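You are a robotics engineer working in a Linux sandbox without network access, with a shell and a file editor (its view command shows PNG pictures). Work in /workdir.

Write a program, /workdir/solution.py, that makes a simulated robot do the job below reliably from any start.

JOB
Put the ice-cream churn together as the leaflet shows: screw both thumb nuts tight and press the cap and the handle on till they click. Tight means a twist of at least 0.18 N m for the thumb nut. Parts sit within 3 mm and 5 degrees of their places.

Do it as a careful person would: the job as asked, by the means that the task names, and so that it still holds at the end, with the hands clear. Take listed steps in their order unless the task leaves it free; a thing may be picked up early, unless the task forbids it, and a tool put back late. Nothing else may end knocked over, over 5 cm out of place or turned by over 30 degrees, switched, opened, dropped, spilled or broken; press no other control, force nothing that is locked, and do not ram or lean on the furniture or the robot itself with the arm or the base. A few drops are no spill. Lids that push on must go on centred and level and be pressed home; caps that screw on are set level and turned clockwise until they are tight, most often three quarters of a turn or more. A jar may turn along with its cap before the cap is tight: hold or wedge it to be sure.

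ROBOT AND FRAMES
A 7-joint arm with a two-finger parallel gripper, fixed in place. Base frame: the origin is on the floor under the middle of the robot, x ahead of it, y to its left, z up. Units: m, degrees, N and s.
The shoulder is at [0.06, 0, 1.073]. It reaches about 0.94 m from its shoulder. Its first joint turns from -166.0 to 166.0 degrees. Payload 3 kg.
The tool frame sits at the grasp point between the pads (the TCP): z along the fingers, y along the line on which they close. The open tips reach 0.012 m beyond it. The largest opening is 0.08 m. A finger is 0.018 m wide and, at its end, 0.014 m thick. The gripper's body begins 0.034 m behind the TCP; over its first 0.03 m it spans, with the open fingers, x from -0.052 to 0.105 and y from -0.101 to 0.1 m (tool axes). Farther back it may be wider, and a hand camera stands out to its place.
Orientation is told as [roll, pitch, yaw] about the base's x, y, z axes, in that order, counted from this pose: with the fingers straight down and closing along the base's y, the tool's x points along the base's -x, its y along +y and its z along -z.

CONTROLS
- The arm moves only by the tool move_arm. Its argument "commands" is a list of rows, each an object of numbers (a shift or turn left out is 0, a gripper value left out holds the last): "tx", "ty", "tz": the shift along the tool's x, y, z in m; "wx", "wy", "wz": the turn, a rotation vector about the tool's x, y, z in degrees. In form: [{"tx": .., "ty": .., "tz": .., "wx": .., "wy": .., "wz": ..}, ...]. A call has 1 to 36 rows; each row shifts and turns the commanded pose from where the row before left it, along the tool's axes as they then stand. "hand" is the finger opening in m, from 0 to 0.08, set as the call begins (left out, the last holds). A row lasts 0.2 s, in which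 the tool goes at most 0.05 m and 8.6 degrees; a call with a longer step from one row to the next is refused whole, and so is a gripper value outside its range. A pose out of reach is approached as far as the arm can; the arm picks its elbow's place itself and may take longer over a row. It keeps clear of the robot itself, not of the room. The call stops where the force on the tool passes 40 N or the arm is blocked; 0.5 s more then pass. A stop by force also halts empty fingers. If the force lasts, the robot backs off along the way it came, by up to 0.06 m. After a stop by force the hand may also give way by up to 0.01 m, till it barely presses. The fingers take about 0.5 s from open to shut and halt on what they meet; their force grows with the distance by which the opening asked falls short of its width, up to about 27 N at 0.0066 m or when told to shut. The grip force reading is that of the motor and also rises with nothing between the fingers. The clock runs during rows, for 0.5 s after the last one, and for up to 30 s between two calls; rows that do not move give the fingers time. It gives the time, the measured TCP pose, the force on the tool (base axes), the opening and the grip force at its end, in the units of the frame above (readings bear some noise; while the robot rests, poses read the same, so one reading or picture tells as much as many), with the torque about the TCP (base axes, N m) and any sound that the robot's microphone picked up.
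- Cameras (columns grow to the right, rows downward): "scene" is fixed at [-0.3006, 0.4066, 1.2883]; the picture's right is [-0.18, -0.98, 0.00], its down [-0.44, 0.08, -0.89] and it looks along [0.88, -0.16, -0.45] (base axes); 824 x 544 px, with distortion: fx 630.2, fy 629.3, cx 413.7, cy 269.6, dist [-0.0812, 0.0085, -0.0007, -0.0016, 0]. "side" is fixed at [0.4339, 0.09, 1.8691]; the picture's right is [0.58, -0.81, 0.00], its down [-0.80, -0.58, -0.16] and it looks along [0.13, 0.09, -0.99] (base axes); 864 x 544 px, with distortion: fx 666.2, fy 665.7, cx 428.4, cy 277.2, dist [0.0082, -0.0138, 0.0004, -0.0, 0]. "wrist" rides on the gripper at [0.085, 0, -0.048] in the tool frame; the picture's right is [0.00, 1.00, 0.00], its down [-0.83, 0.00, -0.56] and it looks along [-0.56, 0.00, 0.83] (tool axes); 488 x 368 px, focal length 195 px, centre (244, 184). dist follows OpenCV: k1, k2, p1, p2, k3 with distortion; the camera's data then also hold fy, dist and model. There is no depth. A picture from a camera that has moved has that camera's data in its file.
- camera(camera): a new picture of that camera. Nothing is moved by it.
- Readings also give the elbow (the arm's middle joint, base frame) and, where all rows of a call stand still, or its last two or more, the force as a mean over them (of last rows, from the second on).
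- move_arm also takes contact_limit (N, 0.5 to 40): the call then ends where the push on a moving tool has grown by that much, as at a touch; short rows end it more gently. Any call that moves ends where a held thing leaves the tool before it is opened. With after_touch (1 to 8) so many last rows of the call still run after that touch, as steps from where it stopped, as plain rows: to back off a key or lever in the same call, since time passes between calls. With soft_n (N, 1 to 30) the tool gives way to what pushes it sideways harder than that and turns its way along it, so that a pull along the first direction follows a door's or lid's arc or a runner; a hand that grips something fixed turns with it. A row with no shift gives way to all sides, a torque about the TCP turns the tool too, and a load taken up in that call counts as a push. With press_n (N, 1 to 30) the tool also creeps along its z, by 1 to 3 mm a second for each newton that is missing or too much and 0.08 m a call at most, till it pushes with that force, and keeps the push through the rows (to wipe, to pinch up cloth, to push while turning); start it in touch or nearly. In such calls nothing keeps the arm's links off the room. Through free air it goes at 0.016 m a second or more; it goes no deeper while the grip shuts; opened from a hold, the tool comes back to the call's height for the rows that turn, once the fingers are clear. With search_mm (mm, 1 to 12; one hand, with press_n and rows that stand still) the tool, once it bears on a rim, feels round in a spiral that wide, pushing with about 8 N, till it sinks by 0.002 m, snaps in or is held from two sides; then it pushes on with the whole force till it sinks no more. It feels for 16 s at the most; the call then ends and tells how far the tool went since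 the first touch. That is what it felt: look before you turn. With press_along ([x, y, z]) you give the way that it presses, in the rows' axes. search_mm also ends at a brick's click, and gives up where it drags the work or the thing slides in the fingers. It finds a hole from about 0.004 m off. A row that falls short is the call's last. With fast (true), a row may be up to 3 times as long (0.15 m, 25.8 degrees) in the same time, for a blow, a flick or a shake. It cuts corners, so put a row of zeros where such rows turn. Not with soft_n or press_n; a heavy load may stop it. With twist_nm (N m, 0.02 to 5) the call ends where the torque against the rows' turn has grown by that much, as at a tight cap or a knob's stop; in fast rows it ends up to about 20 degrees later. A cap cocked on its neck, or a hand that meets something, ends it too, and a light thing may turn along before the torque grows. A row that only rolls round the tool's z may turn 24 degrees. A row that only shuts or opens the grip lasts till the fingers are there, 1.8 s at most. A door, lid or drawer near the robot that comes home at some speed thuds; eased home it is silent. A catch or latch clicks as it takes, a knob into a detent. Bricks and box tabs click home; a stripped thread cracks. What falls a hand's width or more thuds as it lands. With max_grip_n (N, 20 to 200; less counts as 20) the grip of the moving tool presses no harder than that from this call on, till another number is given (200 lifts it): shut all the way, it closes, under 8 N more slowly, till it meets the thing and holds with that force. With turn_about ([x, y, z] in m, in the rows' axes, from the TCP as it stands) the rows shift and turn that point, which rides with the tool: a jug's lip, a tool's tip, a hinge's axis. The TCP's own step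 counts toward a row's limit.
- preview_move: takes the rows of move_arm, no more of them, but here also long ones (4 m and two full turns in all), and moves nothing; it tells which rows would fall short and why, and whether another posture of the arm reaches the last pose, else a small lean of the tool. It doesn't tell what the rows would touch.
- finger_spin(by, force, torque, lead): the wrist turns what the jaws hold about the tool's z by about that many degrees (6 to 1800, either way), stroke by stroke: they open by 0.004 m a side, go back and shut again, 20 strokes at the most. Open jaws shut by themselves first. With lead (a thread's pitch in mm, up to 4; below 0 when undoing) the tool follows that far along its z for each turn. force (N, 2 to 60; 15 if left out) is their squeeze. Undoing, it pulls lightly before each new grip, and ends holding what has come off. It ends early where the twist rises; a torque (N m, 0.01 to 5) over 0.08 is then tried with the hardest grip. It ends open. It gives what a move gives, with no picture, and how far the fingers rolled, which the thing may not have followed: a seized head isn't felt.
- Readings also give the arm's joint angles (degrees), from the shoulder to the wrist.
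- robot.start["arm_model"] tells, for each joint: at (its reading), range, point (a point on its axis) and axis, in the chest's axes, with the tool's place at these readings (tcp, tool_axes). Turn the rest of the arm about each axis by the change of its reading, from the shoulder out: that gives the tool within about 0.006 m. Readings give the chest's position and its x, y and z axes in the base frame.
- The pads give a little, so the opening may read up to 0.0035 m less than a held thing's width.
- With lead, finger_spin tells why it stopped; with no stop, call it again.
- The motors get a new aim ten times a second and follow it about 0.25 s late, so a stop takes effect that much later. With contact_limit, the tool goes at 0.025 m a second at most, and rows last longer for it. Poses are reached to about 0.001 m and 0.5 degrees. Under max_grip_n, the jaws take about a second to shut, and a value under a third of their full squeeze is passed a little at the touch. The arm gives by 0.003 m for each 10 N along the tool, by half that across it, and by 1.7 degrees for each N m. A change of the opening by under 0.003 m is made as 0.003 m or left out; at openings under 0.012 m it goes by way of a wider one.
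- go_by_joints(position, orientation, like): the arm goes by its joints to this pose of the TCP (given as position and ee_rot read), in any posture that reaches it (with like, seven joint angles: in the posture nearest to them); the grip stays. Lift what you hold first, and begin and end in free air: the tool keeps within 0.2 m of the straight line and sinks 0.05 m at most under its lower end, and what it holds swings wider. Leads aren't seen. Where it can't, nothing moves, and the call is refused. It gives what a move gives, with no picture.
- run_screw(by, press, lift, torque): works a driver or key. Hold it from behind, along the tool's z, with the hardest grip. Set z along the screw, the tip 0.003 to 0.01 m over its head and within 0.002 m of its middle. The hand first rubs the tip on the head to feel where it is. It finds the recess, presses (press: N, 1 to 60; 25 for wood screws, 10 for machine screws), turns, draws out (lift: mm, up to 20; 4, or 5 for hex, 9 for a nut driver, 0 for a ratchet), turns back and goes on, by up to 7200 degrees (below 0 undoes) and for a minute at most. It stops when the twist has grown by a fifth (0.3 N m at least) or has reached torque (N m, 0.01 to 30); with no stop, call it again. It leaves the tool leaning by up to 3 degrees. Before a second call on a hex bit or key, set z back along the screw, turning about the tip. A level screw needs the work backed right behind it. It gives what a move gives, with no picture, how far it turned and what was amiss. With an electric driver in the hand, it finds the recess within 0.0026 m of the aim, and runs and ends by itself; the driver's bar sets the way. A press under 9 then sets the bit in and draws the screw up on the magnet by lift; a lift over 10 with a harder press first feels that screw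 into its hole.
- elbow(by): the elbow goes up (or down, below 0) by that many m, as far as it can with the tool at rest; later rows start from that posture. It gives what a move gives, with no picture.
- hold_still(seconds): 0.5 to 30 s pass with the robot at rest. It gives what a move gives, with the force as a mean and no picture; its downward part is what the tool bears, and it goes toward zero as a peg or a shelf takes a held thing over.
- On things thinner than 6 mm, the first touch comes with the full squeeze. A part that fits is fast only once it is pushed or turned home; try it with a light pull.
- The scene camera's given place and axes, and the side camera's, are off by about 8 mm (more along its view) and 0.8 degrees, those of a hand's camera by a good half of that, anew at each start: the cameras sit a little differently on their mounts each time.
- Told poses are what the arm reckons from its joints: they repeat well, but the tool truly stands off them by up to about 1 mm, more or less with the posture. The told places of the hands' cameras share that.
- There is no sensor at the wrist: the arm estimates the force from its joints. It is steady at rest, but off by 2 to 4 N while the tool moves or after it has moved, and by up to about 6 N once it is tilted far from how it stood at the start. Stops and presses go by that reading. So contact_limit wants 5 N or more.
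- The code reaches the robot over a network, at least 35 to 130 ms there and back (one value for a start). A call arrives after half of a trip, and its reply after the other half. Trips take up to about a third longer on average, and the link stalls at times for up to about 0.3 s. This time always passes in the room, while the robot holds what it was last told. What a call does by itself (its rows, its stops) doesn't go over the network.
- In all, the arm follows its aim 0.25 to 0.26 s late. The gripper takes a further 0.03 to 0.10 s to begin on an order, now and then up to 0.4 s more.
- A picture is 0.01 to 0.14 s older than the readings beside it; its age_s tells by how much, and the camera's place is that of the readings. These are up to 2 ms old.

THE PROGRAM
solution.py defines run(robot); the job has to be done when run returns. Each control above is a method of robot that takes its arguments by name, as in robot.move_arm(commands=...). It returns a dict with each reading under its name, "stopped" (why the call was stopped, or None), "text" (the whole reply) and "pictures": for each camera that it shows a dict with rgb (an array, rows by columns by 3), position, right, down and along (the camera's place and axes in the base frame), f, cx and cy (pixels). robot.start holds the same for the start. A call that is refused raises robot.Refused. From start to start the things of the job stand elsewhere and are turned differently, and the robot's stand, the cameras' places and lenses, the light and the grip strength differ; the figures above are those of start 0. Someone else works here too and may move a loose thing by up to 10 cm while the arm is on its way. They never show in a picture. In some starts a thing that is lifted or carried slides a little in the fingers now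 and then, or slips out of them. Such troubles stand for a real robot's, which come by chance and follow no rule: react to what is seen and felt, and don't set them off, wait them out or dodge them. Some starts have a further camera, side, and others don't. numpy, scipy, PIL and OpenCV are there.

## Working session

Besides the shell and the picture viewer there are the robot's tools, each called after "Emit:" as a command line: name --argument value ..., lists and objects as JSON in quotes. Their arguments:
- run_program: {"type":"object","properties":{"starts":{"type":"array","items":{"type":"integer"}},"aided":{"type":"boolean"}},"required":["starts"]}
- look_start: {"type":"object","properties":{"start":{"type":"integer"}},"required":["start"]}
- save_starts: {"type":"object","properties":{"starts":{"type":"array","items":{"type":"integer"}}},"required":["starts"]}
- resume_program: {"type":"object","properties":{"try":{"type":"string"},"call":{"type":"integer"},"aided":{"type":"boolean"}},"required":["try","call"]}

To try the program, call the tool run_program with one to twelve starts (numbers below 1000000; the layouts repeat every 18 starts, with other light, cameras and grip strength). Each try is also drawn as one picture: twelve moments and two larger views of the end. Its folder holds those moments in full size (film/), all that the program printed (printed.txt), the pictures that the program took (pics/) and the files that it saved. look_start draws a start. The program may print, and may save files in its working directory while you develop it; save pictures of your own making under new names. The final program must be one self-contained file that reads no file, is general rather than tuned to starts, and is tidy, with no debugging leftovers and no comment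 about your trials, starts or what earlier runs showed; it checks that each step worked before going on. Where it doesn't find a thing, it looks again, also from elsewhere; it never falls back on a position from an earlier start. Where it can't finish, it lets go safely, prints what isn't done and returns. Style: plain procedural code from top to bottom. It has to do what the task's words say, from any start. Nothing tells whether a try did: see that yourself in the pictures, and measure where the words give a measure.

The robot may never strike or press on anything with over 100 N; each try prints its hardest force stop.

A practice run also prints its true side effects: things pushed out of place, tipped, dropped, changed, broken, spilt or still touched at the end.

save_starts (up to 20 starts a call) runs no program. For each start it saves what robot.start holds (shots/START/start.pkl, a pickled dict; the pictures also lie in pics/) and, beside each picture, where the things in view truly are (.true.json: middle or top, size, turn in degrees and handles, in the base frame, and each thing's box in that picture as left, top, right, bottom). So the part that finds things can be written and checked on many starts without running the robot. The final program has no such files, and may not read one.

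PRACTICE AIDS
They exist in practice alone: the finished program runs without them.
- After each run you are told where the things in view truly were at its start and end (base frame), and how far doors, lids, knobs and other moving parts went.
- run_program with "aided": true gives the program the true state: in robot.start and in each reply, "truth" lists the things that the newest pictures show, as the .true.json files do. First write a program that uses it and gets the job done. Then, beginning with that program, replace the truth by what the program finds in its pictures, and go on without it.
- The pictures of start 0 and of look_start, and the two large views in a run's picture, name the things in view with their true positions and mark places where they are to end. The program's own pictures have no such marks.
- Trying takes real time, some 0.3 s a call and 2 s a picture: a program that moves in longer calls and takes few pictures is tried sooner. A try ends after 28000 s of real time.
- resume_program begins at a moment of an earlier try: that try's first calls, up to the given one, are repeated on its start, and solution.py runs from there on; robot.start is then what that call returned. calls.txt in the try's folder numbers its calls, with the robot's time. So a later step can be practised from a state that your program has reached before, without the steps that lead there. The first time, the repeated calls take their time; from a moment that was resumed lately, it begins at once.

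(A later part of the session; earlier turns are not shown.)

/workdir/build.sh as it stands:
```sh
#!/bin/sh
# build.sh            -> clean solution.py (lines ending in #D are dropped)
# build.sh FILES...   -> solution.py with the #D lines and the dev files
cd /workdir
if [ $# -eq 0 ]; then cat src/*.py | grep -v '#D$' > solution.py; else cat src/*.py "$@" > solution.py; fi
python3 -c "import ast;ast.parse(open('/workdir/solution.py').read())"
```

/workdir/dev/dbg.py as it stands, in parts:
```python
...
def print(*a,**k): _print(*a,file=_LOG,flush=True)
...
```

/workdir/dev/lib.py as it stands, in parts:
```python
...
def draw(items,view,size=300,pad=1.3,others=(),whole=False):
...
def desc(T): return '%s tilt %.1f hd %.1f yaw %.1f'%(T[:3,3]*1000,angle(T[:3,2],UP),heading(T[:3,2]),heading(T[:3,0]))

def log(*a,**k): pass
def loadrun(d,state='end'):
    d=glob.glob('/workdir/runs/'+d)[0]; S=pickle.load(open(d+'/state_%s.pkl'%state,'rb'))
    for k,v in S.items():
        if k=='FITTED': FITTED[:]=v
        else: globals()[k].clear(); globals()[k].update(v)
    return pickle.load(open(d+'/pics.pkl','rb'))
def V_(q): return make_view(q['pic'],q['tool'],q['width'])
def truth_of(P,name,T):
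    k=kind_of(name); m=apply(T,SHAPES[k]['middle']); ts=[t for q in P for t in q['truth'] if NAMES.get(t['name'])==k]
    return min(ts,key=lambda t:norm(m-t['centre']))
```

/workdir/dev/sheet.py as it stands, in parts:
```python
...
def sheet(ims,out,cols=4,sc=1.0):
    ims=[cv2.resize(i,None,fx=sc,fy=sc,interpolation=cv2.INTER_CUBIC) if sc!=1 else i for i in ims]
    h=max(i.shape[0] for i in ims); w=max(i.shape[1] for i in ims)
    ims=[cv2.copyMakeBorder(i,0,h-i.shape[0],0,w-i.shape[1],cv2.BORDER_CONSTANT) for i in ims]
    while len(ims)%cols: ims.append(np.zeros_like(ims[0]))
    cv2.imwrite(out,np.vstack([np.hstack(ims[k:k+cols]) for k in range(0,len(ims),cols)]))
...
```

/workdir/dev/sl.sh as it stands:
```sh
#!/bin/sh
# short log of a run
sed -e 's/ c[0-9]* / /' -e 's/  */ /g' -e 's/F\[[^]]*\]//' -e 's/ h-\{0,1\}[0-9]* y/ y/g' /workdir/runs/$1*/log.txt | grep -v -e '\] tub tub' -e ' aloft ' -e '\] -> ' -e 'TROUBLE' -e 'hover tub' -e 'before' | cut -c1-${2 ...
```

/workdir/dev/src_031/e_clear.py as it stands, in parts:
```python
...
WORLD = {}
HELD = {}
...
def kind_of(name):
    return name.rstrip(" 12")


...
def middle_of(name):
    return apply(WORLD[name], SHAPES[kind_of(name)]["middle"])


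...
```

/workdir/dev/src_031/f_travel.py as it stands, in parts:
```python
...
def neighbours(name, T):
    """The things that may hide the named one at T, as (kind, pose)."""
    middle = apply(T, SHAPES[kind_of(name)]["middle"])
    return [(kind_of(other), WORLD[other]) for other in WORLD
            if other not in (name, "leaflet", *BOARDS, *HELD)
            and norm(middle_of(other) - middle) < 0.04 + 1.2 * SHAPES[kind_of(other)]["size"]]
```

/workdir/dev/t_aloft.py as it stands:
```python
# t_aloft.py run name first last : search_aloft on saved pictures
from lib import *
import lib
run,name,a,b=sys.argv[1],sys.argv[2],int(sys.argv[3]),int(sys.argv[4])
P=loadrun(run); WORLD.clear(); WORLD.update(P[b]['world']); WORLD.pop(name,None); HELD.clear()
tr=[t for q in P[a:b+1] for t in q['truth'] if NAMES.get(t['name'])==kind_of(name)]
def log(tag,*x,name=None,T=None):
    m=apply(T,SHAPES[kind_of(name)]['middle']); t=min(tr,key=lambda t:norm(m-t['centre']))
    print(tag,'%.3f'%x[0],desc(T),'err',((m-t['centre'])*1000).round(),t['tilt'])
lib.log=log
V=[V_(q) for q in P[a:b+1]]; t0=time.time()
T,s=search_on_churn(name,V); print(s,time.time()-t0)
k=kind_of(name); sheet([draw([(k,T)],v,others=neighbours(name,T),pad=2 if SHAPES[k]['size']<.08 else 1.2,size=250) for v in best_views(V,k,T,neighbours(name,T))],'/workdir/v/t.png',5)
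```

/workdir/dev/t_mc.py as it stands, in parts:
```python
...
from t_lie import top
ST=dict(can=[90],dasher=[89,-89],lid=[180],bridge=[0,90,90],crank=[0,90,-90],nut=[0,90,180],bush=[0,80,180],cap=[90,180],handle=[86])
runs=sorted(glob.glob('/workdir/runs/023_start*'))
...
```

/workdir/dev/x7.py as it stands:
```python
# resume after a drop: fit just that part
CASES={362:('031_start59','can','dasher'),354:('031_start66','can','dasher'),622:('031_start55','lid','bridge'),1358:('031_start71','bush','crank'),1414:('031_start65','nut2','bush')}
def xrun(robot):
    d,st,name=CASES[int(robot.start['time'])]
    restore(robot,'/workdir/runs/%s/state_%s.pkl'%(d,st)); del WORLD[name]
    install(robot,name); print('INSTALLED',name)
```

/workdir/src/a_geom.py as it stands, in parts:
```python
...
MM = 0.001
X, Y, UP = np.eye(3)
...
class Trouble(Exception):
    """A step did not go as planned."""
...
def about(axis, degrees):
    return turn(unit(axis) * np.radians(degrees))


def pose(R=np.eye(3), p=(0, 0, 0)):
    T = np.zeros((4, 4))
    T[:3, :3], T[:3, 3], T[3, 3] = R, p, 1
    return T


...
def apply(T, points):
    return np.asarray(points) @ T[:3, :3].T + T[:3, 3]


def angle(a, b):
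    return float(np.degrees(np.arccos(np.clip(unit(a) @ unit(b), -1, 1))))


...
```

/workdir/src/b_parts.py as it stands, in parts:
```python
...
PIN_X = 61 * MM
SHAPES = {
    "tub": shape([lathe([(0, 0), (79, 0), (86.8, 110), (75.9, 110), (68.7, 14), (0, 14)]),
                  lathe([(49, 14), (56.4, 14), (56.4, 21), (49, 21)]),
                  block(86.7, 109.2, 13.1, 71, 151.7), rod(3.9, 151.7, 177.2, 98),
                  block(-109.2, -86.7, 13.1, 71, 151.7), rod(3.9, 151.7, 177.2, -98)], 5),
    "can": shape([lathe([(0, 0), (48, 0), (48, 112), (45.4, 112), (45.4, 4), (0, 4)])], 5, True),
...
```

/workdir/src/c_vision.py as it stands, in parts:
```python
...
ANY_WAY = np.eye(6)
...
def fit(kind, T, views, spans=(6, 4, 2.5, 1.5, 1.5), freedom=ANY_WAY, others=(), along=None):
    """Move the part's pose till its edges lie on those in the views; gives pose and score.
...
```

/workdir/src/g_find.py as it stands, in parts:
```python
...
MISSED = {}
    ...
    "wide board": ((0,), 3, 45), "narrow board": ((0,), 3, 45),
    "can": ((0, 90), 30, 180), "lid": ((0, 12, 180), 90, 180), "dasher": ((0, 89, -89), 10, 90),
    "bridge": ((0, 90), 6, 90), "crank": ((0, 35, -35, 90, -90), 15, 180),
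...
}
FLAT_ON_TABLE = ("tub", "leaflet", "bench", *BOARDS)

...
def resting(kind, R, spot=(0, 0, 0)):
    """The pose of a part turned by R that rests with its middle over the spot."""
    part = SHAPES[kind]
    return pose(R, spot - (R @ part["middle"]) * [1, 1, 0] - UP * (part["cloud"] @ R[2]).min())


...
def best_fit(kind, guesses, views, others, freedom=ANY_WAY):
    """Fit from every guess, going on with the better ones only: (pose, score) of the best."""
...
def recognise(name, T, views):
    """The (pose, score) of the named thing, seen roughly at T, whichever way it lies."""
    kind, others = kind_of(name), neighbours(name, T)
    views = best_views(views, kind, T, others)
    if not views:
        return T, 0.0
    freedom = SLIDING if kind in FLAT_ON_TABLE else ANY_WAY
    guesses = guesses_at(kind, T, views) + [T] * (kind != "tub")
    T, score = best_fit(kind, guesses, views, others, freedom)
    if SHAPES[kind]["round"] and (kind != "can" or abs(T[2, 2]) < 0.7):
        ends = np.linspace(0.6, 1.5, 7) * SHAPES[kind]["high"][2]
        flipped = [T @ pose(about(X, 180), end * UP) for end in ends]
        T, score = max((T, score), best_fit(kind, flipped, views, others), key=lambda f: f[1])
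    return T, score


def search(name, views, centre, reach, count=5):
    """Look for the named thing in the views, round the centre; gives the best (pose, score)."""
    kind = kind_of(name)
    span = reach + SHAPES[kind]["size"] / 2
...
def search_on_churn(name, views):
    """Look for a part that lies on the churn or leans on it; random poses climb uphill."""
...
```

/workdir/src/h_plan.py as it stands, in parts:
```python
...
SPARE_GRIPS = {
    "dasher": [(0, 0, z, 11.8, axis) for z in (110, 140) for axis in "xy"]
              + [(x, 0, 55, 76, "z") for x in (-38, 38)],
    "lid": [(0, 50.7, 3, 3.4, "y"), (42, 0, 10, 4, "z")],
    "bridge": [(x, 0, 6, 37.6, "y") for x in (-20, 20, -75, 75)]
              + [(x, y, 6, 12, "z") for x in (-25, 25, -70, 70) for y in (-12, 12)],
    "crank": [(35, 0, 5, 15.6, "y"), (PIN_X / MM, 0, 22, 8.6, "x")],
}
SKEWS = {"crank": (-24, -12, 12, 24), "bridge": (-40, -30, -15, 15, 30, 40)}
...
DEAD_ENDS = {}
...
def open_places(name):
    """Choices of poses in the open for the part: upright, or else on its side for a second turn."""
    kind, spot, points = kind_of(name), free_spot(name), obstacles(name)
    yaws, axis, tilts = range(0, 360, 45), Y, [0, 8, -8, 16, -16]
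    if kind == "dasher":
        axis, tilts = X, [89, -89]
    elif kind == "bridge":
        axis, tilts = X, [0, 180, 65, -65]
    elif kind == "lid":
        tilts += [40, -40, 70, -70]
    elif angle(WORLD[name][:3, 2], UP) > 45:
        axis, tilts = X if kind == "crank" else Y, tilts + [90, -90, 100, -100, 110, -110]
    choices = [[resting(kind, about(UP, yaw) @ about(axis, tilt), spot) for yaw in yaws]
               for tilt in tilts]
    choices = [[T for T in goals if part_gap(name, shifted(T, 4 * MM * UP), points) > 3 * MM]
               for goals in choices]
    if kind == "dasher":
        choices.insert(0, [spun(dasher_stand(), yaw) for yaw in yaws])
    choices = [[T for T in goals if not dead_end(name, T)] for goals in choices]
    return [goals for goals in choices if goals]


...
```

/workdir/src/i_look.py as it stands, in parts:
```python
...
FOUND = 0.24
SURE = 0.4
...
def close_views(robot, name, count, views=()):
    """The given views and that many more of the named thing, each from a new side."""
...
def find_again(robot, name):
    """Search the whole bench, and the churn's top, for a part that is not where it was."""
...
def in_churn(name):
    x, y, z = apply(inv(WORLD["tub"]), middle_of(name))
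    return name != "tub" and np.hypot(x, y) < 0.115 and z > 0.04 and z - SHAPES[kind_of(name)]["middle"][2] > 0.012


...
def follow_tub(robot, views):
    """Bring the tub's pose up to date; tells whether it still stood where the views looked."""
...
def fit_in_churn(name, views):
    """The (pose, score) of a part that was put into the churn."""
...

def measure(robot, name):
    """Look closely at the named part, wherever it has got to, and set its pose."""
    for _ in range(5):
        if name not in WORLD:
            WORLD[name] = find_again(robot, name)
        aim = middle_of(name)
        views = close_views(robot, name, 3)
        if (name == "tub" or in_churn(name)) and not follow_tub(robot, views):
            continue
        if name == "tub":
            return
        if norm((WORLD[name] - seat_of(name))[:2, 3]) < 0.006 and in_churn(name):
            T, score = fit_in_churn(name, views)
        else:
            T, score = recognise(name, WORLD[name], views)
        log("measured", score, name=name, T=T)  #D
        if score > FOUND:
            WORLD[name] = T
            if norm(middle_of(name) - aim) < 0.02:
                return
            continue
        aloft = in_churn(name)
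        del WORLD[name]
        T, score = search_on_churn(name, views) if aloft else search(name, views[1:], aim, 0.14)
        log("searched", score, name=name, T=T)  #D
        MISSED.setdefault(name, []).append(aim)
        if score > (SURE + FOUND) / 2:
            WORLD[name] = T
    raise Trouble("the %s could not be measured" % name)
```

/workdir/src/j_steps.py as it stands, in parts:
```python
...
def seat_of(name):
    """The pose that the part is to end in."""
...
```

```bash
cd /workdir; for r in 033 034 036; do echo "== $r"; dev/sl.sh $r 125 | grep -v -e 'off seat' -e 'shut' -e 'restanding' -e 'in hand' | head -34; done; echo; python3 dev/ev.py 035
```

```text
== 033
[408 p14] find again dasher 0.30 [0.3, 0.2] [460. 493.3 745. ] t91.6 y-97.3 | err [ 0.7 0.7 -3.6] true t90 y-98.0
[456 p17] measured dasher 0.38 [459.5 492.1 745.8] t89.9 y-98.0 | err [ 0.1 -1.8 0. ] true t90 y-98.0
[456 p17] plan dasher 8.90 [519.2 522.5 756.1] t176.9 y-98.0 -> [255.9 463.5 765. ] t174.9 y-45.1 [37.9 55. 12.3] goal tilt 8
[481 p19] carry: it slipped out of the fingers  w0.0 
dasher: it slipped out of the fingers; trying again
[538 p34] find again dasher 0.39 [0.39, 0.19] [455.1 494.6 746.6] t90.4 y-95.2 | err [ 0.2 -0.8 -0.1] true t90 y-95.0
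[587 p37] measured dasher 0.38 [455.5 494.7 745.6] t89.9 y-95.3 | err [ 0.6 -0.8 -0.3] true t90 y-95.0
[611 p40] measured can 0.51 [509. 309.4 753.9] t0.1 y-30.8 | err [ 0.1 -0.8 -0.1] true t0 y26.0
[611 p40] plan dasher 9.30 [513.8 527.8 753.3] t177.9 y-95.3 -> [256.5 463. 765.1] t179.0 y-45.0 [38. 55. 9.] goal tilt 89
[650 p43] lowered 0 [ 0. -0.2 -0.6]  w75.3 stopped in row 36: the force on the tool changed by as much as was ask 
[673 p46] measured dasher 0.38 [245. 396.9 756.8] t90.6 y-44.1 | err [ 0.4 -0.6 -0.1] true t90 y-44.0
[673 p46] plan dasher 7.50 [365.8 521.4 759.7] t139.4 y-132.2 -> [275.4 534.4 922.8] t130.0 y-5.7 [129.8 -0. 115. ] goal tilt
[701 p48] carry: the arm was stopped on its way  w0.0 the held thing left the tool; the commanded pose is now the measured o 
dasher: the arm was stopped on its way; trying again
[758 p63] find again dasher 0.37 [0.37, 0.15] [270. 387.1 758.8] t91.9 y-28.3 | err [-0.2 0.5 -0.2] true t90 y-28.0
[806 p66] measured dasher 0.36 [269.9 386.9 756.3] t89.9 y-28.6 | err [0.2 0.1 0.4] true t90 y-28.0
[832 p69] measured can 0.52 [509.2 309.6 754. ] t0.2 y10.7 | err [ 0.2 -0.5 0. ] true t0 y26.0
[832 p69] plan dasher 7.70 [323.4 484.3 765.9] t155.0 y-117.9 -> [280.2 533.9 860.5] t115.0 y-5.7 [96.7 0. 55.5] goal tilt 0
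[873 p72] lowered 0 [-0.4 -0.1 2.2]  w10.9 stopped in row 32: the force on the tool changed by as much as was ask 
[896 p75] measured dasher 0.34 [271.7 534.8 749.8] t0.1 y-95.4 | err [ 0.7 -0.4 -0.7] true t0 y84.0
[896 p75] plan dasher 0.20 [271.6 534.5 922.3] t179.9 y-95.4 -> [509.1 309.3 929.9] t180.0 y-47.6 [ 0. -0. 172.5] goal tilt 0
[923 p78] SLIPPED 
[952 p79] lowered 0 [0.6 0.2 1. ]  w7.4 stopped in row 16: the force on the tool changed by as much as was ask 
[975 p82] measured dasher 0.31 [509.5 309.5 758.6] t0.2 y-46.5 | err [ 0.2 -0.5 0.1] true t0 y133.0
INSTALLED dasher
saved end t= 974.7
== 034
[682 p14] find again bridge 0.36 [0.26, 0.36] [750.5 310.9 759.3] t90.2 y-12.1 | err [-42.7 10. 0.3] true t90 y-12.0
[729 p17] measured bridge 0.31 [752.3 309.9 759.4] t90.0 y-12.0 | err [-40.9 9. 0.4] true t90 y-12.0
[729 p17] plan bridge 7.90 [775.7 298.8 774.5] t175.2 y-12.0 -> [376.8 475.4 783.1] t154.5 y-2.1 [-23.9 -6. 17.1] goal tilt 6
[745 p18] carry: it is no longer where it was  w28.3 
bridge: it is no longer where it was; trying again
[763 p21] measured bridge 0.36 [758.7 308.4 759.4] t89.8 y-12.0 | err [-34.6 7.6 0.4] true t90 y-12.0
[785 p24] plan bridge 7.60 [733.3 307.7 774.4] t175.0 y-12.0 -> [326.8 475.4 783.1] t154.5 y-2.1 [26. -6. 12.8] goal tilt 65
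[814 p26] SLIPPED 
[830 p27] lowered 0 [-0. 0.3 -0.5]  w12.0 stopped in row 34: the force on the tool changed by as much as was ask 
[852 p30] measured bridge 0.23 [356.2 480.2 769.9] t90.0 y0.1 | err [-31.8 -12.8 13.9] true t0 y0.0
[852 p30] searched bridge 0.50 [387.8 487.4 750.5] t0.0 y0.1 | err [-0.2 0.4 0.5] true t0 y0.0
[875 p33] measured bridge 0.49 [387.9 487.4 750.6] t0.2 y0.1 | err [-0.1 0.4 0.6] true t0 y0.0
[875 p33] plan bridge 2.40 [422.9 487.5 763.6] t179.8 y-179.9 -> [602.1 307.2 905.1] t180.0 y129.3 [35. 0. 13.] goal tilt 0
[896 p35] carry: the hand was stopped: stopped in row 4: the held thing left the tool; the commanded pose is now the measured
bridge: the hand was stopped: stopped in row 4: the held thing left the tool; the commanded pose is now the measured one; try
[955 p50] find again bridge 0.52 [0.52] [391.1 487.1 750.1] t1.0 y-3.1 | err [-0.9 0. 0.1] true t0 y-3.0
[989 p53] measured bridge 0.51 [391.2 487.1 750.2] t0.1 y-3.1 | err [-0.8 0.1 0.2] true t0 y-3.0
[1015 p56] plan bridge 2.40 [426.2 485.2 763.3] t179.9 y176.9 -> [596.5 309. 905.1] t180.0 y131.2 [35. 0. 13.] goal tilt 0
[1047 p59] SLIPPED 
[1064 p60] lowered 0 [-0.1 -0.6 0.6]  w37.7 stopped in row 31: the force on the tool changed by as much as was ask 
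[1084 p63] measured bridge 0.61 [573.5 334.9 892.5] t0.4 y-48.8 | err [-0.5 -0.1 0.5] true t0 y-49.0
INSTALLED bridge
saved end t= 1084.0
== 036
[1469 p14] find again bush 0.27 [0.18, 0.27] [531.4 354.8 840.1] t21.9 y-40.7 | err [-3.3 -0.3 -5.1] true t125 y-84.0
[1516 p17] measured bush 0.26 [529.8 352.3 839.5] t24.1 y-113.8 | err [-4. -1.5 -6. ] true t125 y-84.0
[1516 p17] plan bush 6.60 [540.3 350.5 862.6] t138.0 y-146.7 -> [256.5 435.1 775.9] t160.0 y-135.0 [-8.5 0. 24. ] goal tilt 0
[1571 p20] SLIPPED 
[1581 p21] lowered 0 [ 0.3 0.4 -3.6]  w28.1 stopped in row 36: the force on the tool changed by as much as was ask 
[1599 p24] measured bush 0.44 [254.4 432.5 772.8] t178.5 y95.2 | err [0.7 0.5 2.3] true t180 y-89.0
[1599 p24] plan bush 14.50 [256.8 434.6 767.2] t131.3 y-137.2 -> [259.4 438. 769.9] t150.0 y45.0 [ 6.3 0. -1.3] goal tilt 100
[1626 p26] carry: the arm was stopped on its way  w0.0 the held thing left the tool; the commanded pose is now the measured o
bush: the arm was stopped on its way; trying again
[1735 p47] find again bush 0.47 [0.23, 0.15, 0.47] [219.4 487.4 772.5] t178.9 y171.8 | err [0.3 1.2 2. ] true t180 y1.0
[1763 p50] measured bush 0.46 [219.6 486.7 772.6] t179.5 y178.2 | err [0.6 0.8 2.1] true t180 y1.0
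[1785 p53] measured bridge 0.61 [484. 313.5 892.8] t0.7 y-42.8 | err [-0.1 0.4 0.8] true t0 y137.0
[1785 p53] plan bush 14.50 [219.7 489.7 767. ] t130.5 y-92.9 -> [259.4 438. 769.9] t150.0 y45.0 [ 6.3 0. -1.3] goal tilt 100
[1825 p56] lowered 0 [-0.1 0.4 0.2]  w26.9 stopped in row 33: the force on the tool changed by as much as was ask 
[1844 p59] measured bush 0.28 [267.5 431.5 750.4] t4.9 y0.0 | err [-1.7 -3.6 -1.2] true t63 y125.0
[1844 p59] plan bush 1.70 [267.1 433.6 775.3] t175.1 y-78.2 -> [483.9 313.4 919.4] t180.0 y-43.0 [-0. 0. 25.] goal tilt 0
[1875 p62] lowered 0 [ 0.7 0.1 47.2]  w28.3 stopped in row 16: the force on the tool changed by as much as was ask 
[1880 p63] lowered 1 [-0.4 1.2 46.9]  w28.3 stopped in row 8: the force on the tool changed by as much as was aske 
[1885 p64] lowered 2 [-0.3 -0.5 45.3]  w28.3 stopped in row 8: the force on the tool changed by as much as was aske 
[1889 p65] lowered 3 [ 0.3 -0.5 45. ]  w28.3 stopped in row 7: the force on the tool changed by as much as was aske 
[1894 p66] lowered 4 [ 1.1 -0.1 45.1]  w28.3 stopped in row 8: the force on the tool changed by as much as was aske 
[1899 p67] lowered 5 [ 0.5 0.7 46.7]  w28.3 stopped in row 6: the force on the tool changed by as much as was aske 
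[1903 p68] lowered 6 [-0.7 1.1 46.9]  w28.3 stopped in row 6: the force on the tool changed by as much as was aske 
[1908 p69] lowered 7 [-1. 0.4 45.2]  w28.3 stopped in row 10: the force on the tool changed by as much as was ask 
[1913 p70] lowered 8 [-0.7 -0.6 45.1]  w28.3 stopped in row 7: the force on the tool changed by as much as was aske 
[1918 p71] lowered 9 [ 0.1 -1.3 45. ]  w28.3 stopped in row 7: the force on the tool changed by as much as was aske 
[1922 p72] lowered 10 [ 1.5 -1.4 45.2]  w28.3 stopped in row 6: the force on the tool changed by as much as was aske 
[1927 p73] lowered 11 [ 2.5 0.3 44.9]  w28.3 stopped in row 8: the force on the tool changed by as much as was aske 
[1931 p74] lowered 12 [ 1.6 1.6 46.9]  w28.3 stopped in row 5: the force on the tool changed by as much as was aske 
[1936 p75] lowered 13 [-0.4 1.6 46.8]  w28.3 stopped in row 8: the force on the tool changed by as much as was aske 
[1937 p76] carry: it did not go home  w28.3 
[1953 p77] lowered 0 [-0.6 0.2 -1.5]  w28.3 stopped in row 34: the force on the tool changed by as much as was ask 
bush: it did not go home; trying again
[1975 p80] measured bush 0.33 [254.7 432.5 751.1] t6.8 y95.7 | err [-2.1 -3.3 -1.4] true t62 y116.0

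71 : find again crank 0.40 [0.4, 0.04] [593.9 74.8 763.9] t92.2 | err [-0.4 0.3 -0.1] true t90 y-31.0 | 1464/p17 restand | 1481/p19 crank 7 it slipped out of the fingers  w0.0 | find again crank 0.36 [0.36, 0.03] [615.3 93.2 753.8] t19.8 | err [-3. 1.9 15.8] true t170 y-24.0 | 1632/p42 crank 2 slip s0.37 -0.7mm 4.5° err [-2.8 4.1 16.5] true t170
```

```bash
cd /workdir; python3 - <<'E'
p='src/g_find.py'; s=open(p).read()
a=s.index('    "can": ((0, 90), 30, 180)'); b=s.index('FLAT_ON_TABLE =')
s=s[:a]+'''    "can": ((0, 90), 30, 180), "lid": ((0, 12, 160, 180), 90, 180),
    "dasher": ((0, 89, -89), 10, 90), "bridge": ((0, 90), 6, 90),
    "crank": ((0, 35, -35, 90, -90, 180), 15, 180), "handle": ((0, 65, 86, 105, 180), 30, 180),
    "nut": ((0, 25, 50, 90, 130, 155, 180), 45, 180),
    "bush": ((0, 30, 60, 90, 120, 150, 180), 45, 180),
    "cap": ((0, 30, 60, 90, 120, 150, 180), 45, 180),
}
'''+s[b:]
s=s.replace('''        T, score = max((T, score), best_fit(kind, flipped, views, others), key=lambda f: f[1])
    return T, score
''','''        T, score = max((T, score), best_fit(kind, flipped, views, others), key=lambda f: f[1])
    if kind == "bridge":
        fits = [fit(kind, T @ pose(p=shift * MM * X), views, (4, 2.5, 1.5), ANY_WAY, others, T[:3, 0])
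                for shift in range(-56, 57, 8)]
        T, score = best_fit(kind, [max(fits, key=lambda f: f[1])[0]], views, others)
    return T, score
''')
open(p,'w').write(s)
p='src/h_plan.py'; s=open(p).read()
s=s.replace('''    "crank": [(35, 0, 5, 15.6, "y"), (PIN_X / MM, 0, 22, 8.6, "x")],
''','''    "crank": [(x, 0, 5, 15.6, "y") for x in (30, 55)] + [(61, 0, 22, 8.6, axis) for axis in "xy"],
    "nut": [(0, 0, 8, 16, "z")],
    "bush": [(0, 0, 10.5, 21, "z")],
''')
a=s.index('    yaws, axis, tilts = range(0, 360, 45), Y'); b=s.index('    choices = [[T for T in goals if part_gap')
s=s[:a]+'''    yaws, turns = range(0, 360, 45), [about(Y, tilt) for tilt in (0, 8, -8, 16, -16)]
    if kind == "dasher":
        turns = [about(X, tilt) for tilt in (89, -89)]
    elif kind == "bridge":
        turns = [about(X, tilt) for tilt in (0, 180, 65, -65)]
    elif kind == "lid":
        turns += [about(Y, tilt) for tilt in (40, -40, 70, -70)]
    elif kind == "crank":
        turns += [about(Y, -90), about(X, 90), about(X, -90), about(X, 180)]
    elif angle(WORLD[name][:3, 2], UP) > 45:
        turns += [about(Y, tilt) for tilt in (90, -90, 100, -100, 110, -110)]
    choices = [[resting(kind, about(UP, yaw) @ R, spot) for yaw in yaws] for R in turns]
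'''+s[b:]
open(p,'w').write(s)
E
cd dev; cat > t_rec.py <<'E'
# t_rec.py run:name:last ... : recognise again in the 3 close views ending at last
from lib import *
ims=[]
for a in sys.argv[1:]:
    run,name,b=a.split(':'); b=int(b); P=loadrun(run+'*'); WORLD.clear(); WORLD.update(P[b]['world']); HELD.clear()
    V=[V_(q) for q in P[b-2:b+1]]; t0=time.time(); T,s=recognise(name,WORLD[name],V); t=truth_of(P[b-2:b+1],name,T); k=kind_of(name)
    print(a,'%.2f'%s,desc(T),'err',((apply(T,SHAPES[k]['middle'])-t['centre'])*1000).round(),t['tilt'],t['yaw'],'%.1fs'%(time.time()-t0))
    ims+=[draw([(k,T)],v,others=neighbours(name,T),size=220) for v in V]
sheet(ims,'/workdir/v/t.png',6)
E
grep 'measured crank' ../runs/035*/log.txt | cut -c1-120; python3 t_rec.py 036:bush:17 036:bush:59 036:bush:80 034:bridge:17 034:bridge:30; sed -i "s/crank=\[0,90,-90\]/crank=[180,90,-90]/" t_mc.py
```

```text
[1464 c55 p17] measured crank 0.43 [594.2  74.9 763.3] t90.6 h59 y-31.0 | err [-0.1  0.5 -0. ] true t90 y-31.0
[1585 c111 p37] measured crank 0.31 [616.5  94.3 754. ] t20.3 h128 y-21.7 | err [-2.6  3.  16.9] true t170 y-24.0
[1670 c119 p46] measured crank 0.39 [534.5 350.6 916. ] t0.7 h-174 y-43.7 | err [-0.4  0.3 12. ] true t179 y-44.0
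036:bush:17 0.32 [545.33 358.32 862.03] tilt 124.5 hd -143.7 yaw 68.3 err [0. 0. 1.] 125 -84.0 3.6s
036:bush:59 0.18 [267.96 439.06 768.07] tilt 60.4 hd -122.2 yaw 105.8 err [-6. -5. 11.] 63 125.0 1.3s
036:bush:80 0.54 [263.46 444.36 758.91] tilt 61.6 hd -128.8 yaw -157.7 err [1. 0. 1.] 62 116.0 1.3s
034:bridge:17 0.43 [792.94 301.28 759.55] tilt 90.0 hd -102.0 yaw -12.0 err [-0.  0.  1.] 90 -12.0 2.5s
034:bridge:30 0.27 [387.64 480.33 769.92] tilt 89.9 hd -90.0 yaw 0.0 err [ -0. -13.  14.] 0 0.0 2.0s
```

View /workdir/v/t.png

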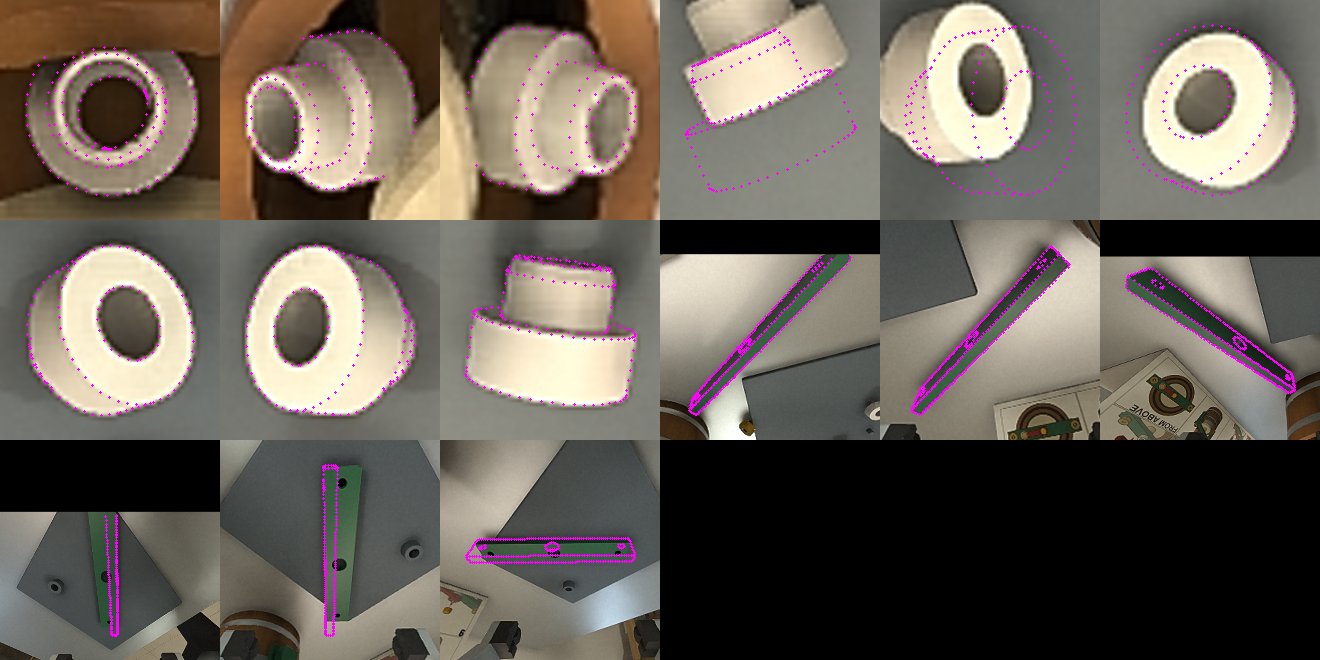

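```bash
cd /workdir; python3 - <<'E'
p='src/i_look.py'; s=open(p).read()
a=s.index('def measure(')
s=s[:a]+'''def locate(name, views):
    """The (pose, score) of the part in close views; a middling fit is checked by a search."""
    aloft = in_churn(name)
    seated = aloft and norm((WORLD[name] - seat_of(name))[:2, 3]) < 6 * MM
    T, score = fit_in_churn(name, views) if seated else recognise(name, WORLD[name], views)
    log("measured", score, name=name, T=T)  #D
    if score > (FOUND if seated else SURE):
        return T, score
    other = search_on_churn(name, views) if aloft else search(name, views, middle_of(name), 0.14)
    log("searched", other[1], name=name, T=other[0])  #D
    return other if other[1] > max(score, FOUND) + 0.04 else (T, score)


def measure(robot, name):
    """Look closely at the named part, wherever it has got to, and set its pose."""
    for _ in range(5):
        if name not in WORLD:
            WORLD[name] = find_again(robot, name)
        aim = middle_of(name)
        views = close_views(robot, name, 3)
        if (name == "tub" or in_churn(name)) and not follow_tub(robot, views):
            continue
        if name == "tub":
            return
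        WORLD[name], score = locate(name, views)
        if score < FOUND:
            MISSED.setdefault(name, []).append(aim)
            del WORLD[name]
        elif norm(middle_of(name) - aim) < 0.02:
            return
    raise Trouble("the %s could not be measured" % name)
'''
open(p,'w').write(s)
p='dev/t_rec.py'; s=open(p).read()
s=s.replace("recognise(name,WORLD[name],V)","locate(name,V)")
open(p,'w').write(s)
E
grep -n 'def neighbours' -A8 src/f_travel.py | head -3; cd dev; python3 t_rec.py 036:bush:59 034:bridge:30 035:crank:37 033:dasher:17;  export OMP_NUM_THREADS=1 OPENBLAS_NUM_THREADS=1; ALL=1 timeout 300 python3 t_mc.py 0 8 crank | cut -c1-160
```

```text
120:def neighbours(name, T):
121-    """The things that may hide the named one at T, as (kind, pose)."""
122-    middle = apply(T, SHAPES[kind_of(name)]["middle"])
036:bush:59 0.57 [274.05 444.05 759.15] tilt 62.9 hd -120.4 yaw -60.0 err [ 0. -0.  2.] 63 125.0 8.9s
034:bridge:30 0.52 [387.74 487.19 750.64] tilt 0.1 hd 127.1 yaw 0.1 err [-0.  0.  1.] 0 0.0 17.1s
035:crank:37 0.45 [613.04  98.73 770.09] tilt 170.5 hd -28.9 yaw -23.7 err [-0.  1.  0.] 170 -24.0 1.8s
033:dasher:17 0.38 [459.45 492.07 745.79] tilt 89.9 hd -8.0 yaw -98.0 err [ 0. -2.  0.] 90 -98.0 62.5s
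crank 0 t90 [298. -47.]  R9(w9 -25>65 t8) D1(-0>0)
crank 1 t-90 [ 149. -105.]  R11(w9 35>35 t90) R16(w9 55>-35 t0) D1(0>0)
crank 2 t180 [ 357. -194.]  R11(w16 -35>55 t90) R7(w9 -40>50 t0) D2(5>5)
crank 3 t180 [ 282. -161.]  R14(w16 -30>60 t90) R5(w9 -25>57 t8) D2(5>5)
crank 4 t90 [  93. -102.]  R12(w9 -20>-20 t90) R8(w9 0>0 t90) R7(w9 20>20 t90) R9(w9 -25>65 t8) D2(0>0)
crank 5 t-90 [  45. -144.]  R8(w9 0>0 t90) R10(w9 55>-35 t0) D2(0>0)
crank 6 t90 [  45. -207.]  R8(w9 15>15 t90) R11(w9 -25>65 t8) D2(-0>0)
crank 7 t-90 [ 272. -126.]  R13(w9 -30>60 t0) D1(0>0)
== crank bad 0 of 8 75s
```

```bash
cd /workdir; ./build.sh dev/dbg.py
```

```text
(no output)
```

Emit:
run_program --starts '[87,81,85,73,74,78]' --aided true

```text
start 87: the program ran to its end; ended at 1622 s after 691 calls; force stops 0; side effects: none; picture: runs/037_start87/film.png
truly, at the start (base frame, m): churn tub middle [0.545, 0.43, 0.829], turned -41.0 degrees; churn can middle [0.281, 0.543, 0.806], turned 52.0 degrees; churn dasher middle [0.301, 0.673, 0.843], turned -38.0 degrees; can lid middle [0.161, 0.623, 0.762], turned 164.0 degrees; churn bridge middle [0.868, 0.326, 0.746], turned 125.0 degrees; white bush middle [0.778, 0.177, 0.76], turned -45.0 degrees; red crank middle [0.595, 0.159, 0.765], turned -171.0 degrees; thumb nut middle [0.752, 0.239, 0.758], turned -57.0 degrees; thumb nut middle [0.627, 0.052, 0.748], turned 55.0 degrees; shaft cap middle [0.742, 0.083, 0.758], turned 108.0 degrees; crank handle middle [0.79, 0.277, 0.762], turned -16.0 degrees
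truly, at the end (base frame, m): churn tub middle [0.545, 0.43, 0.829], turned -41.0 degrees; churn can middle [0.545, 0.431, 0.81], turned -61.0 degrees; churn dasher middle [0.545, 0.431, 0.851], turned -41.0 degrees; can lid middle [0.545, 0.431, 0.872], turned -171.0 degrees; churn bridge middle [0.899, 0.308, 0.746], turned 123.0 degrees; white bush middle [0.778, 0.177, 0.76], turned -45.0 degrees; red crank middle [0.594, 0.159, 0.765], turned -171.0 degrees; thumb nut middle [0.117, 0.646, 0.748], turned 25.0 degrees; thumb nut middle [0.627, 0.052, 0.748], turned 55.0 degrees; shaft cap middle [0.742, 0.083, 0.758], turned 109.0 degrees; crank handle middle [0.289, 0.511, 0.772], turned 147.0 degrees; dasher board middle [0.29, 0.586, 0.752], turned -38.0 degrees; leaflet middle [0.789, 0.648, 0.873], turned -41.0 degrees

start 81: the program ran to its end; ended at 1449 s after 666 calls; force stops 0; side effects: none; picture: runs/037_start81/film.png
truly, at the start (base frame, m): churn tub middle [0.562, 0.382, 0.829], turned -56.0 degrees; churn can middle [0.383, 0.296, 0.796], turned 23.0 degrees; churn dasher middle [0.336, 0.634, 0.843], turned -39.0 degrees; can lid middle [0.196, 0.619, 0.761], turned -45.0 degrees; churn bridge middle [0.774, 0.202, 0.756], turned -45.0 degrees; white bush middle [0.778, 0.106, 0.76], turned -45.0 degrees; red crank middle [0.765, -0.056, 0.755], turned 90.0 degrees; thumb nut middle [0.865, 0.211, 0.748], turned 168.0 degrees; thumb nut middle [0.486, 0.163, 0.748], turned -76.0 degrees; shaft cap middle [0.429, 0.187, 0.748], turned -92.0 degrees; crank handle middle [0.552, 0.175, 0.752], turned -14.0 degrees; dasher board middle [0.324, 0.547, 0.752], turned -39.0 degrees
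truly, at the end (base frame, m): churn tub middle [0.562, 0.38, 0.829], turned -55.0 degrees; churn can middle [0.562, 0.381, 0.81], turned 63.0 degrees; churn dasher middle [0.562, 0.38, 0.851], turned -54.0 degrees; can lid middle [0.562, 0.38, 0.872], turned -31.0 degrees; churn bridge middle [0.564, 0.38, 0.898], turned -56.0 degrees; white bush middle [0.563, 0.38, 0.905], turned -13.0 degrees; red crank middle [0.581, 0.355, 0.929], turned -54.0 degrees; thumb nut middle [0.618, 0.299, 0.912], turned 172.0 degrees; thumb nut middle [0.507, 0.461, 0.912], turned -64.0 degrees; shaft cap middle [0.563, 0.379, 0.943], turned -74.0 degrees; crank handle middle [0.599, 0.329, 0.944], turned -83.0 degrees; crank board middle [0.707, 0.134, 0.75], turned -45.0 degrees; leaflet middle [0.776, 0.592, 0.873], turned -52.0 degrees

start 85: the program ran to its end; ended at 2743 s after 1370 calls; force stops 0; side effects: none; picture: runs/037_start85/film.png
truly, at the start (base frame, m): churn tub middle [0.509, 0.289, 0.829], turned -47.0 degrees; churn can middle [0.303, 0.233, 0.802], turned 55.0 degrees; churn dasher middle [0.298, 0.5, 0.843], turned -44.0 degrees; can lid middle [0.16, 0.479, 0.762], turned -116.0 degrees; churn bridge middle [0.829, 0.071, 0.753], turned 176.0 degrees; white bush middle [0.729, -0.021, 0.76], turned -48.0 degrees; red crank middle [0.704, -0.102, 0.765], turned 131.0 degrees; thumb nut middle [0.716, 0.233, 0.748], turned -49.0 degrees; thumb nut middle [0.373, 0.139, 0.748], turned -103.0 degrees; shaft cap middle [0.501, 0.045, 0.748], turned -19.0 degrees; crank handle middle [0.461, 0.022, 0.752], turned -179.0 degrees; crank board middle [0.659, 0.011, 0.75], turned -48.0 degrees; dasher board middle [0.279,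 0.415, 0.752], turned -44.0 degrees
truly, at the end (base frame, m): churn tub middle [0.509, 0.289, 0.829], turned -48.0 degrees; churn can middle [0.51, 0.29, 0.81], turned 53.0 degrees; churn dasher middle [0.51, 0.289, 0.851], turned -49.0 degrees; can lid middle [0.51, 0.29, 0.872], turned -31.0 degrees; churn bridge middle [0.51, 0.289, 0.898], turned 132.0 degrees; white bush middle [0.51, 0.29, 0.904], turned -3.0 degrees; red crank middle [0.53, 0.267, 0.929], turned -49.0 degrees; thumb nut middle [0.444, 0.362, 0.912], turned -39.0 degrees; thumb nut middle [0.575, 0.216, 0.912], turned -116.0 degrees; shaft cap middle [0.474, 0.241, 0.775], turned 43.0 degrees; crank handle middle [0.461, 0.022, 0.752], turned -179.0 degrees; dasher board middle [0.279, 0.415, 0.752], turned -44.0 degrees

start 73: the program ran to its end; ended at 1780 s after 776 calls; force stops 0; side effects: none; picture: runs/037_start73/film.png
truly, at the start (base frame, m): churn tub middle [0.581, 0.334, 0.829], turned -51.0 degrees; churn can middle [0.458, 0.203, 0.796], turned -146.0 degrees; churn dasher middle [0.372, 0.582, 0.843], turned -46.0 degrees; can lid middle [0.361, 0.432, 0.764], turned 32.0 degrees; churn bridge middle [0.906, 0.114, 0.756], turned -21.0 degrees; white bush middle [0.813, 0.071, 0.76], turned -45.0 degrees; red crank middle [0.701, 0.018, 0.765], turned -136.0 degrees; thumb nut middle [0.678, 0.217, 0.752], turned 15.0 degrees; thumb nut middle [0.513, 0.129, 0.748], turned 148.0 degrees; shaft cap middle [0.589, 0.145, 0.748], turned 162.0 degrees; crank handle middle [0.838, -0.045, 0.752], turned -119.0 degrees
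truly, at the end (base frame, m): churn tub middle [0.58, 0.334, 0.829], turned -51.0 degrees; churn can middle [0.58, 0.335, 0.81], turned -95.0 degrees; churn dasher middle [0.58, 0.334, 0.851], turned -52.0 degrees; can lid middle [0.58, 0.334, 0.872], turned 7.0 degrees; churn bridge middle [0.581, 0.334, 0.898], turned -51.0 degrees; white bush middle [0.581, 0.333, 0.905], turned -11.0 degrees; red crank middle [0.599, 0.31, 0.929], turned -52.0 degrees; thumb nut middle [0.518, 0.409, 0.912], turned 27.0 degrees; thumb nut middle [0.643, 0.258, 0.912], turned 133.0 degrees; shaft cap middle [0.581, 0.333, 0.943], turned 169.0 degrees; crank handle middle [0.619, 0.284, 0.944], turned 59.0 degrees; crank board middle [0.742, 0.099, 0.75], turned -45.0 degrees; leaflet middle [0.79, 0.573, 0.873], turned -42.0 degrees; dasher board middle [0.348, 0.498, 0.752], turned -46.0 degrees

start 74: the program ran to its end; ended at 946 s after 505 calls; force stops 0; side effects: none; picture: runs/037_start74/film.png
truly, at the start (base frame, m): churn tub middle [0.559, 0.469, 0.829], turned -48.0 degrees; churn can middle [0.316, 0.39, 0.796], turned -143.0 degrees; churn dasher middle [0.337, 0.667, 0.843], turned -52.0 degrees; can lid middle [0.155, 0.609, 0.761], turned -8.0 degrees; churn bridge middle [0.774, 0.265, 0.756], turned -47.0 degrees; white bush middle [0.774, 0.17, 0.76], turned -47.0 degrees; red crank middle [0.655, 0.092, 0.765], turned -87.0 degrees; thumb nut middle [0.501, 0.228, 0.748], turned 28.0 degrees; thumb nut middle [0.55, 0.186, 0.758], turned -77.0 degrees; shaft cap middle [0.667, 0.281, 0.758], turned 61.0 degrees; crank handle middle [0.602, 0.161, 0.762], turned -119.0 degrees; crank board middle [0.705, 0.2, 0.75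], turned -47.0 degrees
truly, at the end (base frame, m): churn tub middle [0.559, 0.469, 0.829], turned -48.0 degrees; churn can middle [0.558, 0.468, 0.81], turned -132.0 degrees; churn dasher middle [0.586, 0.595, 0.746], turned -122.0 degrees; can lid middle [0.155, 0.609, 0.761], turned -8.0 degrees; churn bridge middle [0.774, 0.265, 0.756], turned -47.0 degrees; white bush middle [0.774, 0.17, 0.76], turned -47.0 degrees; red crank middle [0.655, 0.092, 0.765], turned -87.0 degrees; thumb nut middle [0.501, 0.228, 0.748], turned 28.0 degrees; thumb nut middle [0.55, 0.186, 0.758], turned -77.0 degrees; shaft cap middle [0.667, 0.281, 0.758], turned 61.0 degrees; crank handle middle [0.602, 0.161, 0.762], turned -119.0 degrees; leaflet middle [0.752, 0.671, 0.873], turned -31.0 degrees; dasher board middle [0.306, 0.585, 0.752], turned -52.0 degrees; crank board middle [0.705, 0.2, 0.75], turned -47.0 degrees

start 78: the program ran to its end; ended at 1602 s after 819 calls; force stops 0; side effects: none; picture: runs/037_start78/film.png
truly, at the start (base frame, m): churn tub middle [0.552, 0.487, 0.829], turned -40.0 degrees; churn can middle [0.369, 0.372, 0.796], turned 169.0 degrees; churn dasher middle [0.315, 0.723, 0.843], turned -49.0 degrees; can lid middle [0.189, 0.579, 0.764], turned -141.0 degrees; churn bridge middle [0.841, 0.192, 0.746], turned -141.0 degrees; white bush middle [0.743, 0.212, 0.76], turned -45.0 degrees; red crank middle [0.467, 0.278, 0.755], turned -35.0 degrees; thumb nut middle [0.676, 0.14, 0.758], turned 167.0 degrees; thumb nut middle [0.585, 0.272, 0.758], turned 57.0 degrees; shaft cap middle [0.621, 0.153, 0.758], turned 26.0 degrees; crank handle middle [0.642, 0.106, 0.762], turned 80.0 degrees; crank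 board middle [0.672, 0.24, 0.75], turned -45.0 degrees
truly, at the end (base frame, m): churn tub middle [0.551, 0.486, 0.829], turned -40.0 degrees; churn can middle [0.55, 0.487, 0.81], turned 103.0 degrees; churn dasher middle [0.551, 0.486, 0.851], turned -42.0 degrees; can lid middle [0.551, 0.486, 0.872], turned -169.0 degrees; churn bridge middle [0.552, 0.486, 0.898], turned 139.0 degrees; white bush middle [0.552, 0.486, 0.905], turned -19.0 degrees; red crank middle [0.574, 0.465, 0.929], turned -42.0 degrees; thumb nut middle [0.626, 0.423, 0.912], turned 179.0 degrees; thumb nut middle [0.477, 0.55, 0.912], turned 55.0 degrees; shaft cap middle [0.552, 0.485, 0.943], turned 40.0 degrees; crank handle middle [0.598, 0.443, 0.944], turned -24.0 degrees; leaflet middle [0.715, 0.692, 0.873], turned -56.0 degrees; crank board middle [0.672, 0.24, 0.75], turned -45.0 degrees
```

```bash
cd /workdir; python3 dev/ev.py 037 'slip s|searched' | cut -c1-1100
```

```text
73 : 792/p66 restand | find again nut 2 0.26 [0.26, 0.1] [349.4 460.4 761.8] t80.5 | err [-1.9 2.2 -0.9] true t90 y45.0 | The churn is put together.
74 : 227/p29 dasher 0 the arm was stopped on its way  w0.0 the held thing left the tool; the | leaflet moved [0.748, 0.667, 0.873] -> [0.752, 0.671, 0.873] | find again dasher 0.55 [0.55] [507.8 643.6 746.2] t89.4 | err [-0.2 -1. 1.3] true t90 y-122.0 | 355/p50 restand | dasher: it can't be taken where it lies | Stopped: the dasher could not be fitted. Not done: dasher, lid, bridge, nut 1, nut 2, bush, crank, cap, handle
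78 : 420/p48 bridge 5 the tub is no longer where it was  w37.8 | bridge: the tub is no longer where it was | 1426/p138 handle 7 nudges   13 [ 0.1 -1.9 12.2] F[ | 1428/p139 handle 7 it did not go home  w24.6 | handle: it did not go home | The churn is put together.
81 : 531/p60 nut 1 nudges   2 [-0.3  0.6  0.8] F[- | 1372/p119 handle 1 nudges   2 [ 1.6 -0.3  0.2] F[2 | handle moved [0.599, 0.328, 0.954] -> [0.6, 0.329, 0.945] | The churn is put together.
85 : 1257/p107 cap 1 nudges   1 [ 1.2 -1.  -2.3] F[0 | find again cap 0.14 [0.04, 0.14, 0.05] [570.8 214.8 922.3] t21.6 | err [ 94.4 -24.3 155.2] true t100 | cap: the cap was not found | find again cap 0.14 [0.05, 0.14, 0.05] [572. 220.3 921.8] t25.8 | err [ 96.5 -24.1 154.5] true t100  | find again cap 0.12 [0.05, 0.12, 0.05] [571.7 213.5 922.1] t31.5 | err [ 94.5 -24.3 154.4] true t100 | cap: the cap was not found | find again cap 0.13 [0.04, 0.13, 0.05] [563.6 216. 930.2] t102.5 | err [ 97.8 -24. 153.3] true t100  | find again cap 0.13 [0.05, 0.13, 0.05] [571.6 213.5 922.4] t30.6 | err [ 94.5 -24.4 154.7] true t100 | cap: the cap was not found | find again cap 0.13 [0.04, 0.13, 0.05] [571.8 213.7 921.9] t29.5 | err [ 94.5 -24.7 154.3] true t100 | find again cap 0.12 [0.05, 0.12, 0.05] [571.1 214.2 921.5] t27.7 | err [ 94.4 -23.8 154. ] true t100 | cap: the cap was not found | find again cap 0.14 [0.04, 0.14, 0.05] [446.7 358.3 923.1] t28.5 | err [-29.5 113.9 155.6] true t100 | find again cap 0.12 [0.05, 0.12, 0.05] [571.5 213.7 921.4] t30.5 | err [ 94.8 -23.9 153.8] true t100 | ca
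87 : 230/p29 dasher 0 it slipped out of the fingers  w0.0 | find again dasher 0.52 [0.52] [301.8 674.8 749.3] t0.2 | err [ 0.6 1.8 -1.2] true t0 y-39.0 | 574/p71 restand | bridge: it can't be taken where it lies | bridge moved [0.868, 0.326, 0.746] -> [0.899, 0.308, 0.746] | 940/p98 restand | bridge: it can't be taken where it lies | Stopped: the bridge could not be fitted. Not done: bridge, nut 1, nut 2, bush, crank, cap, handle.
```

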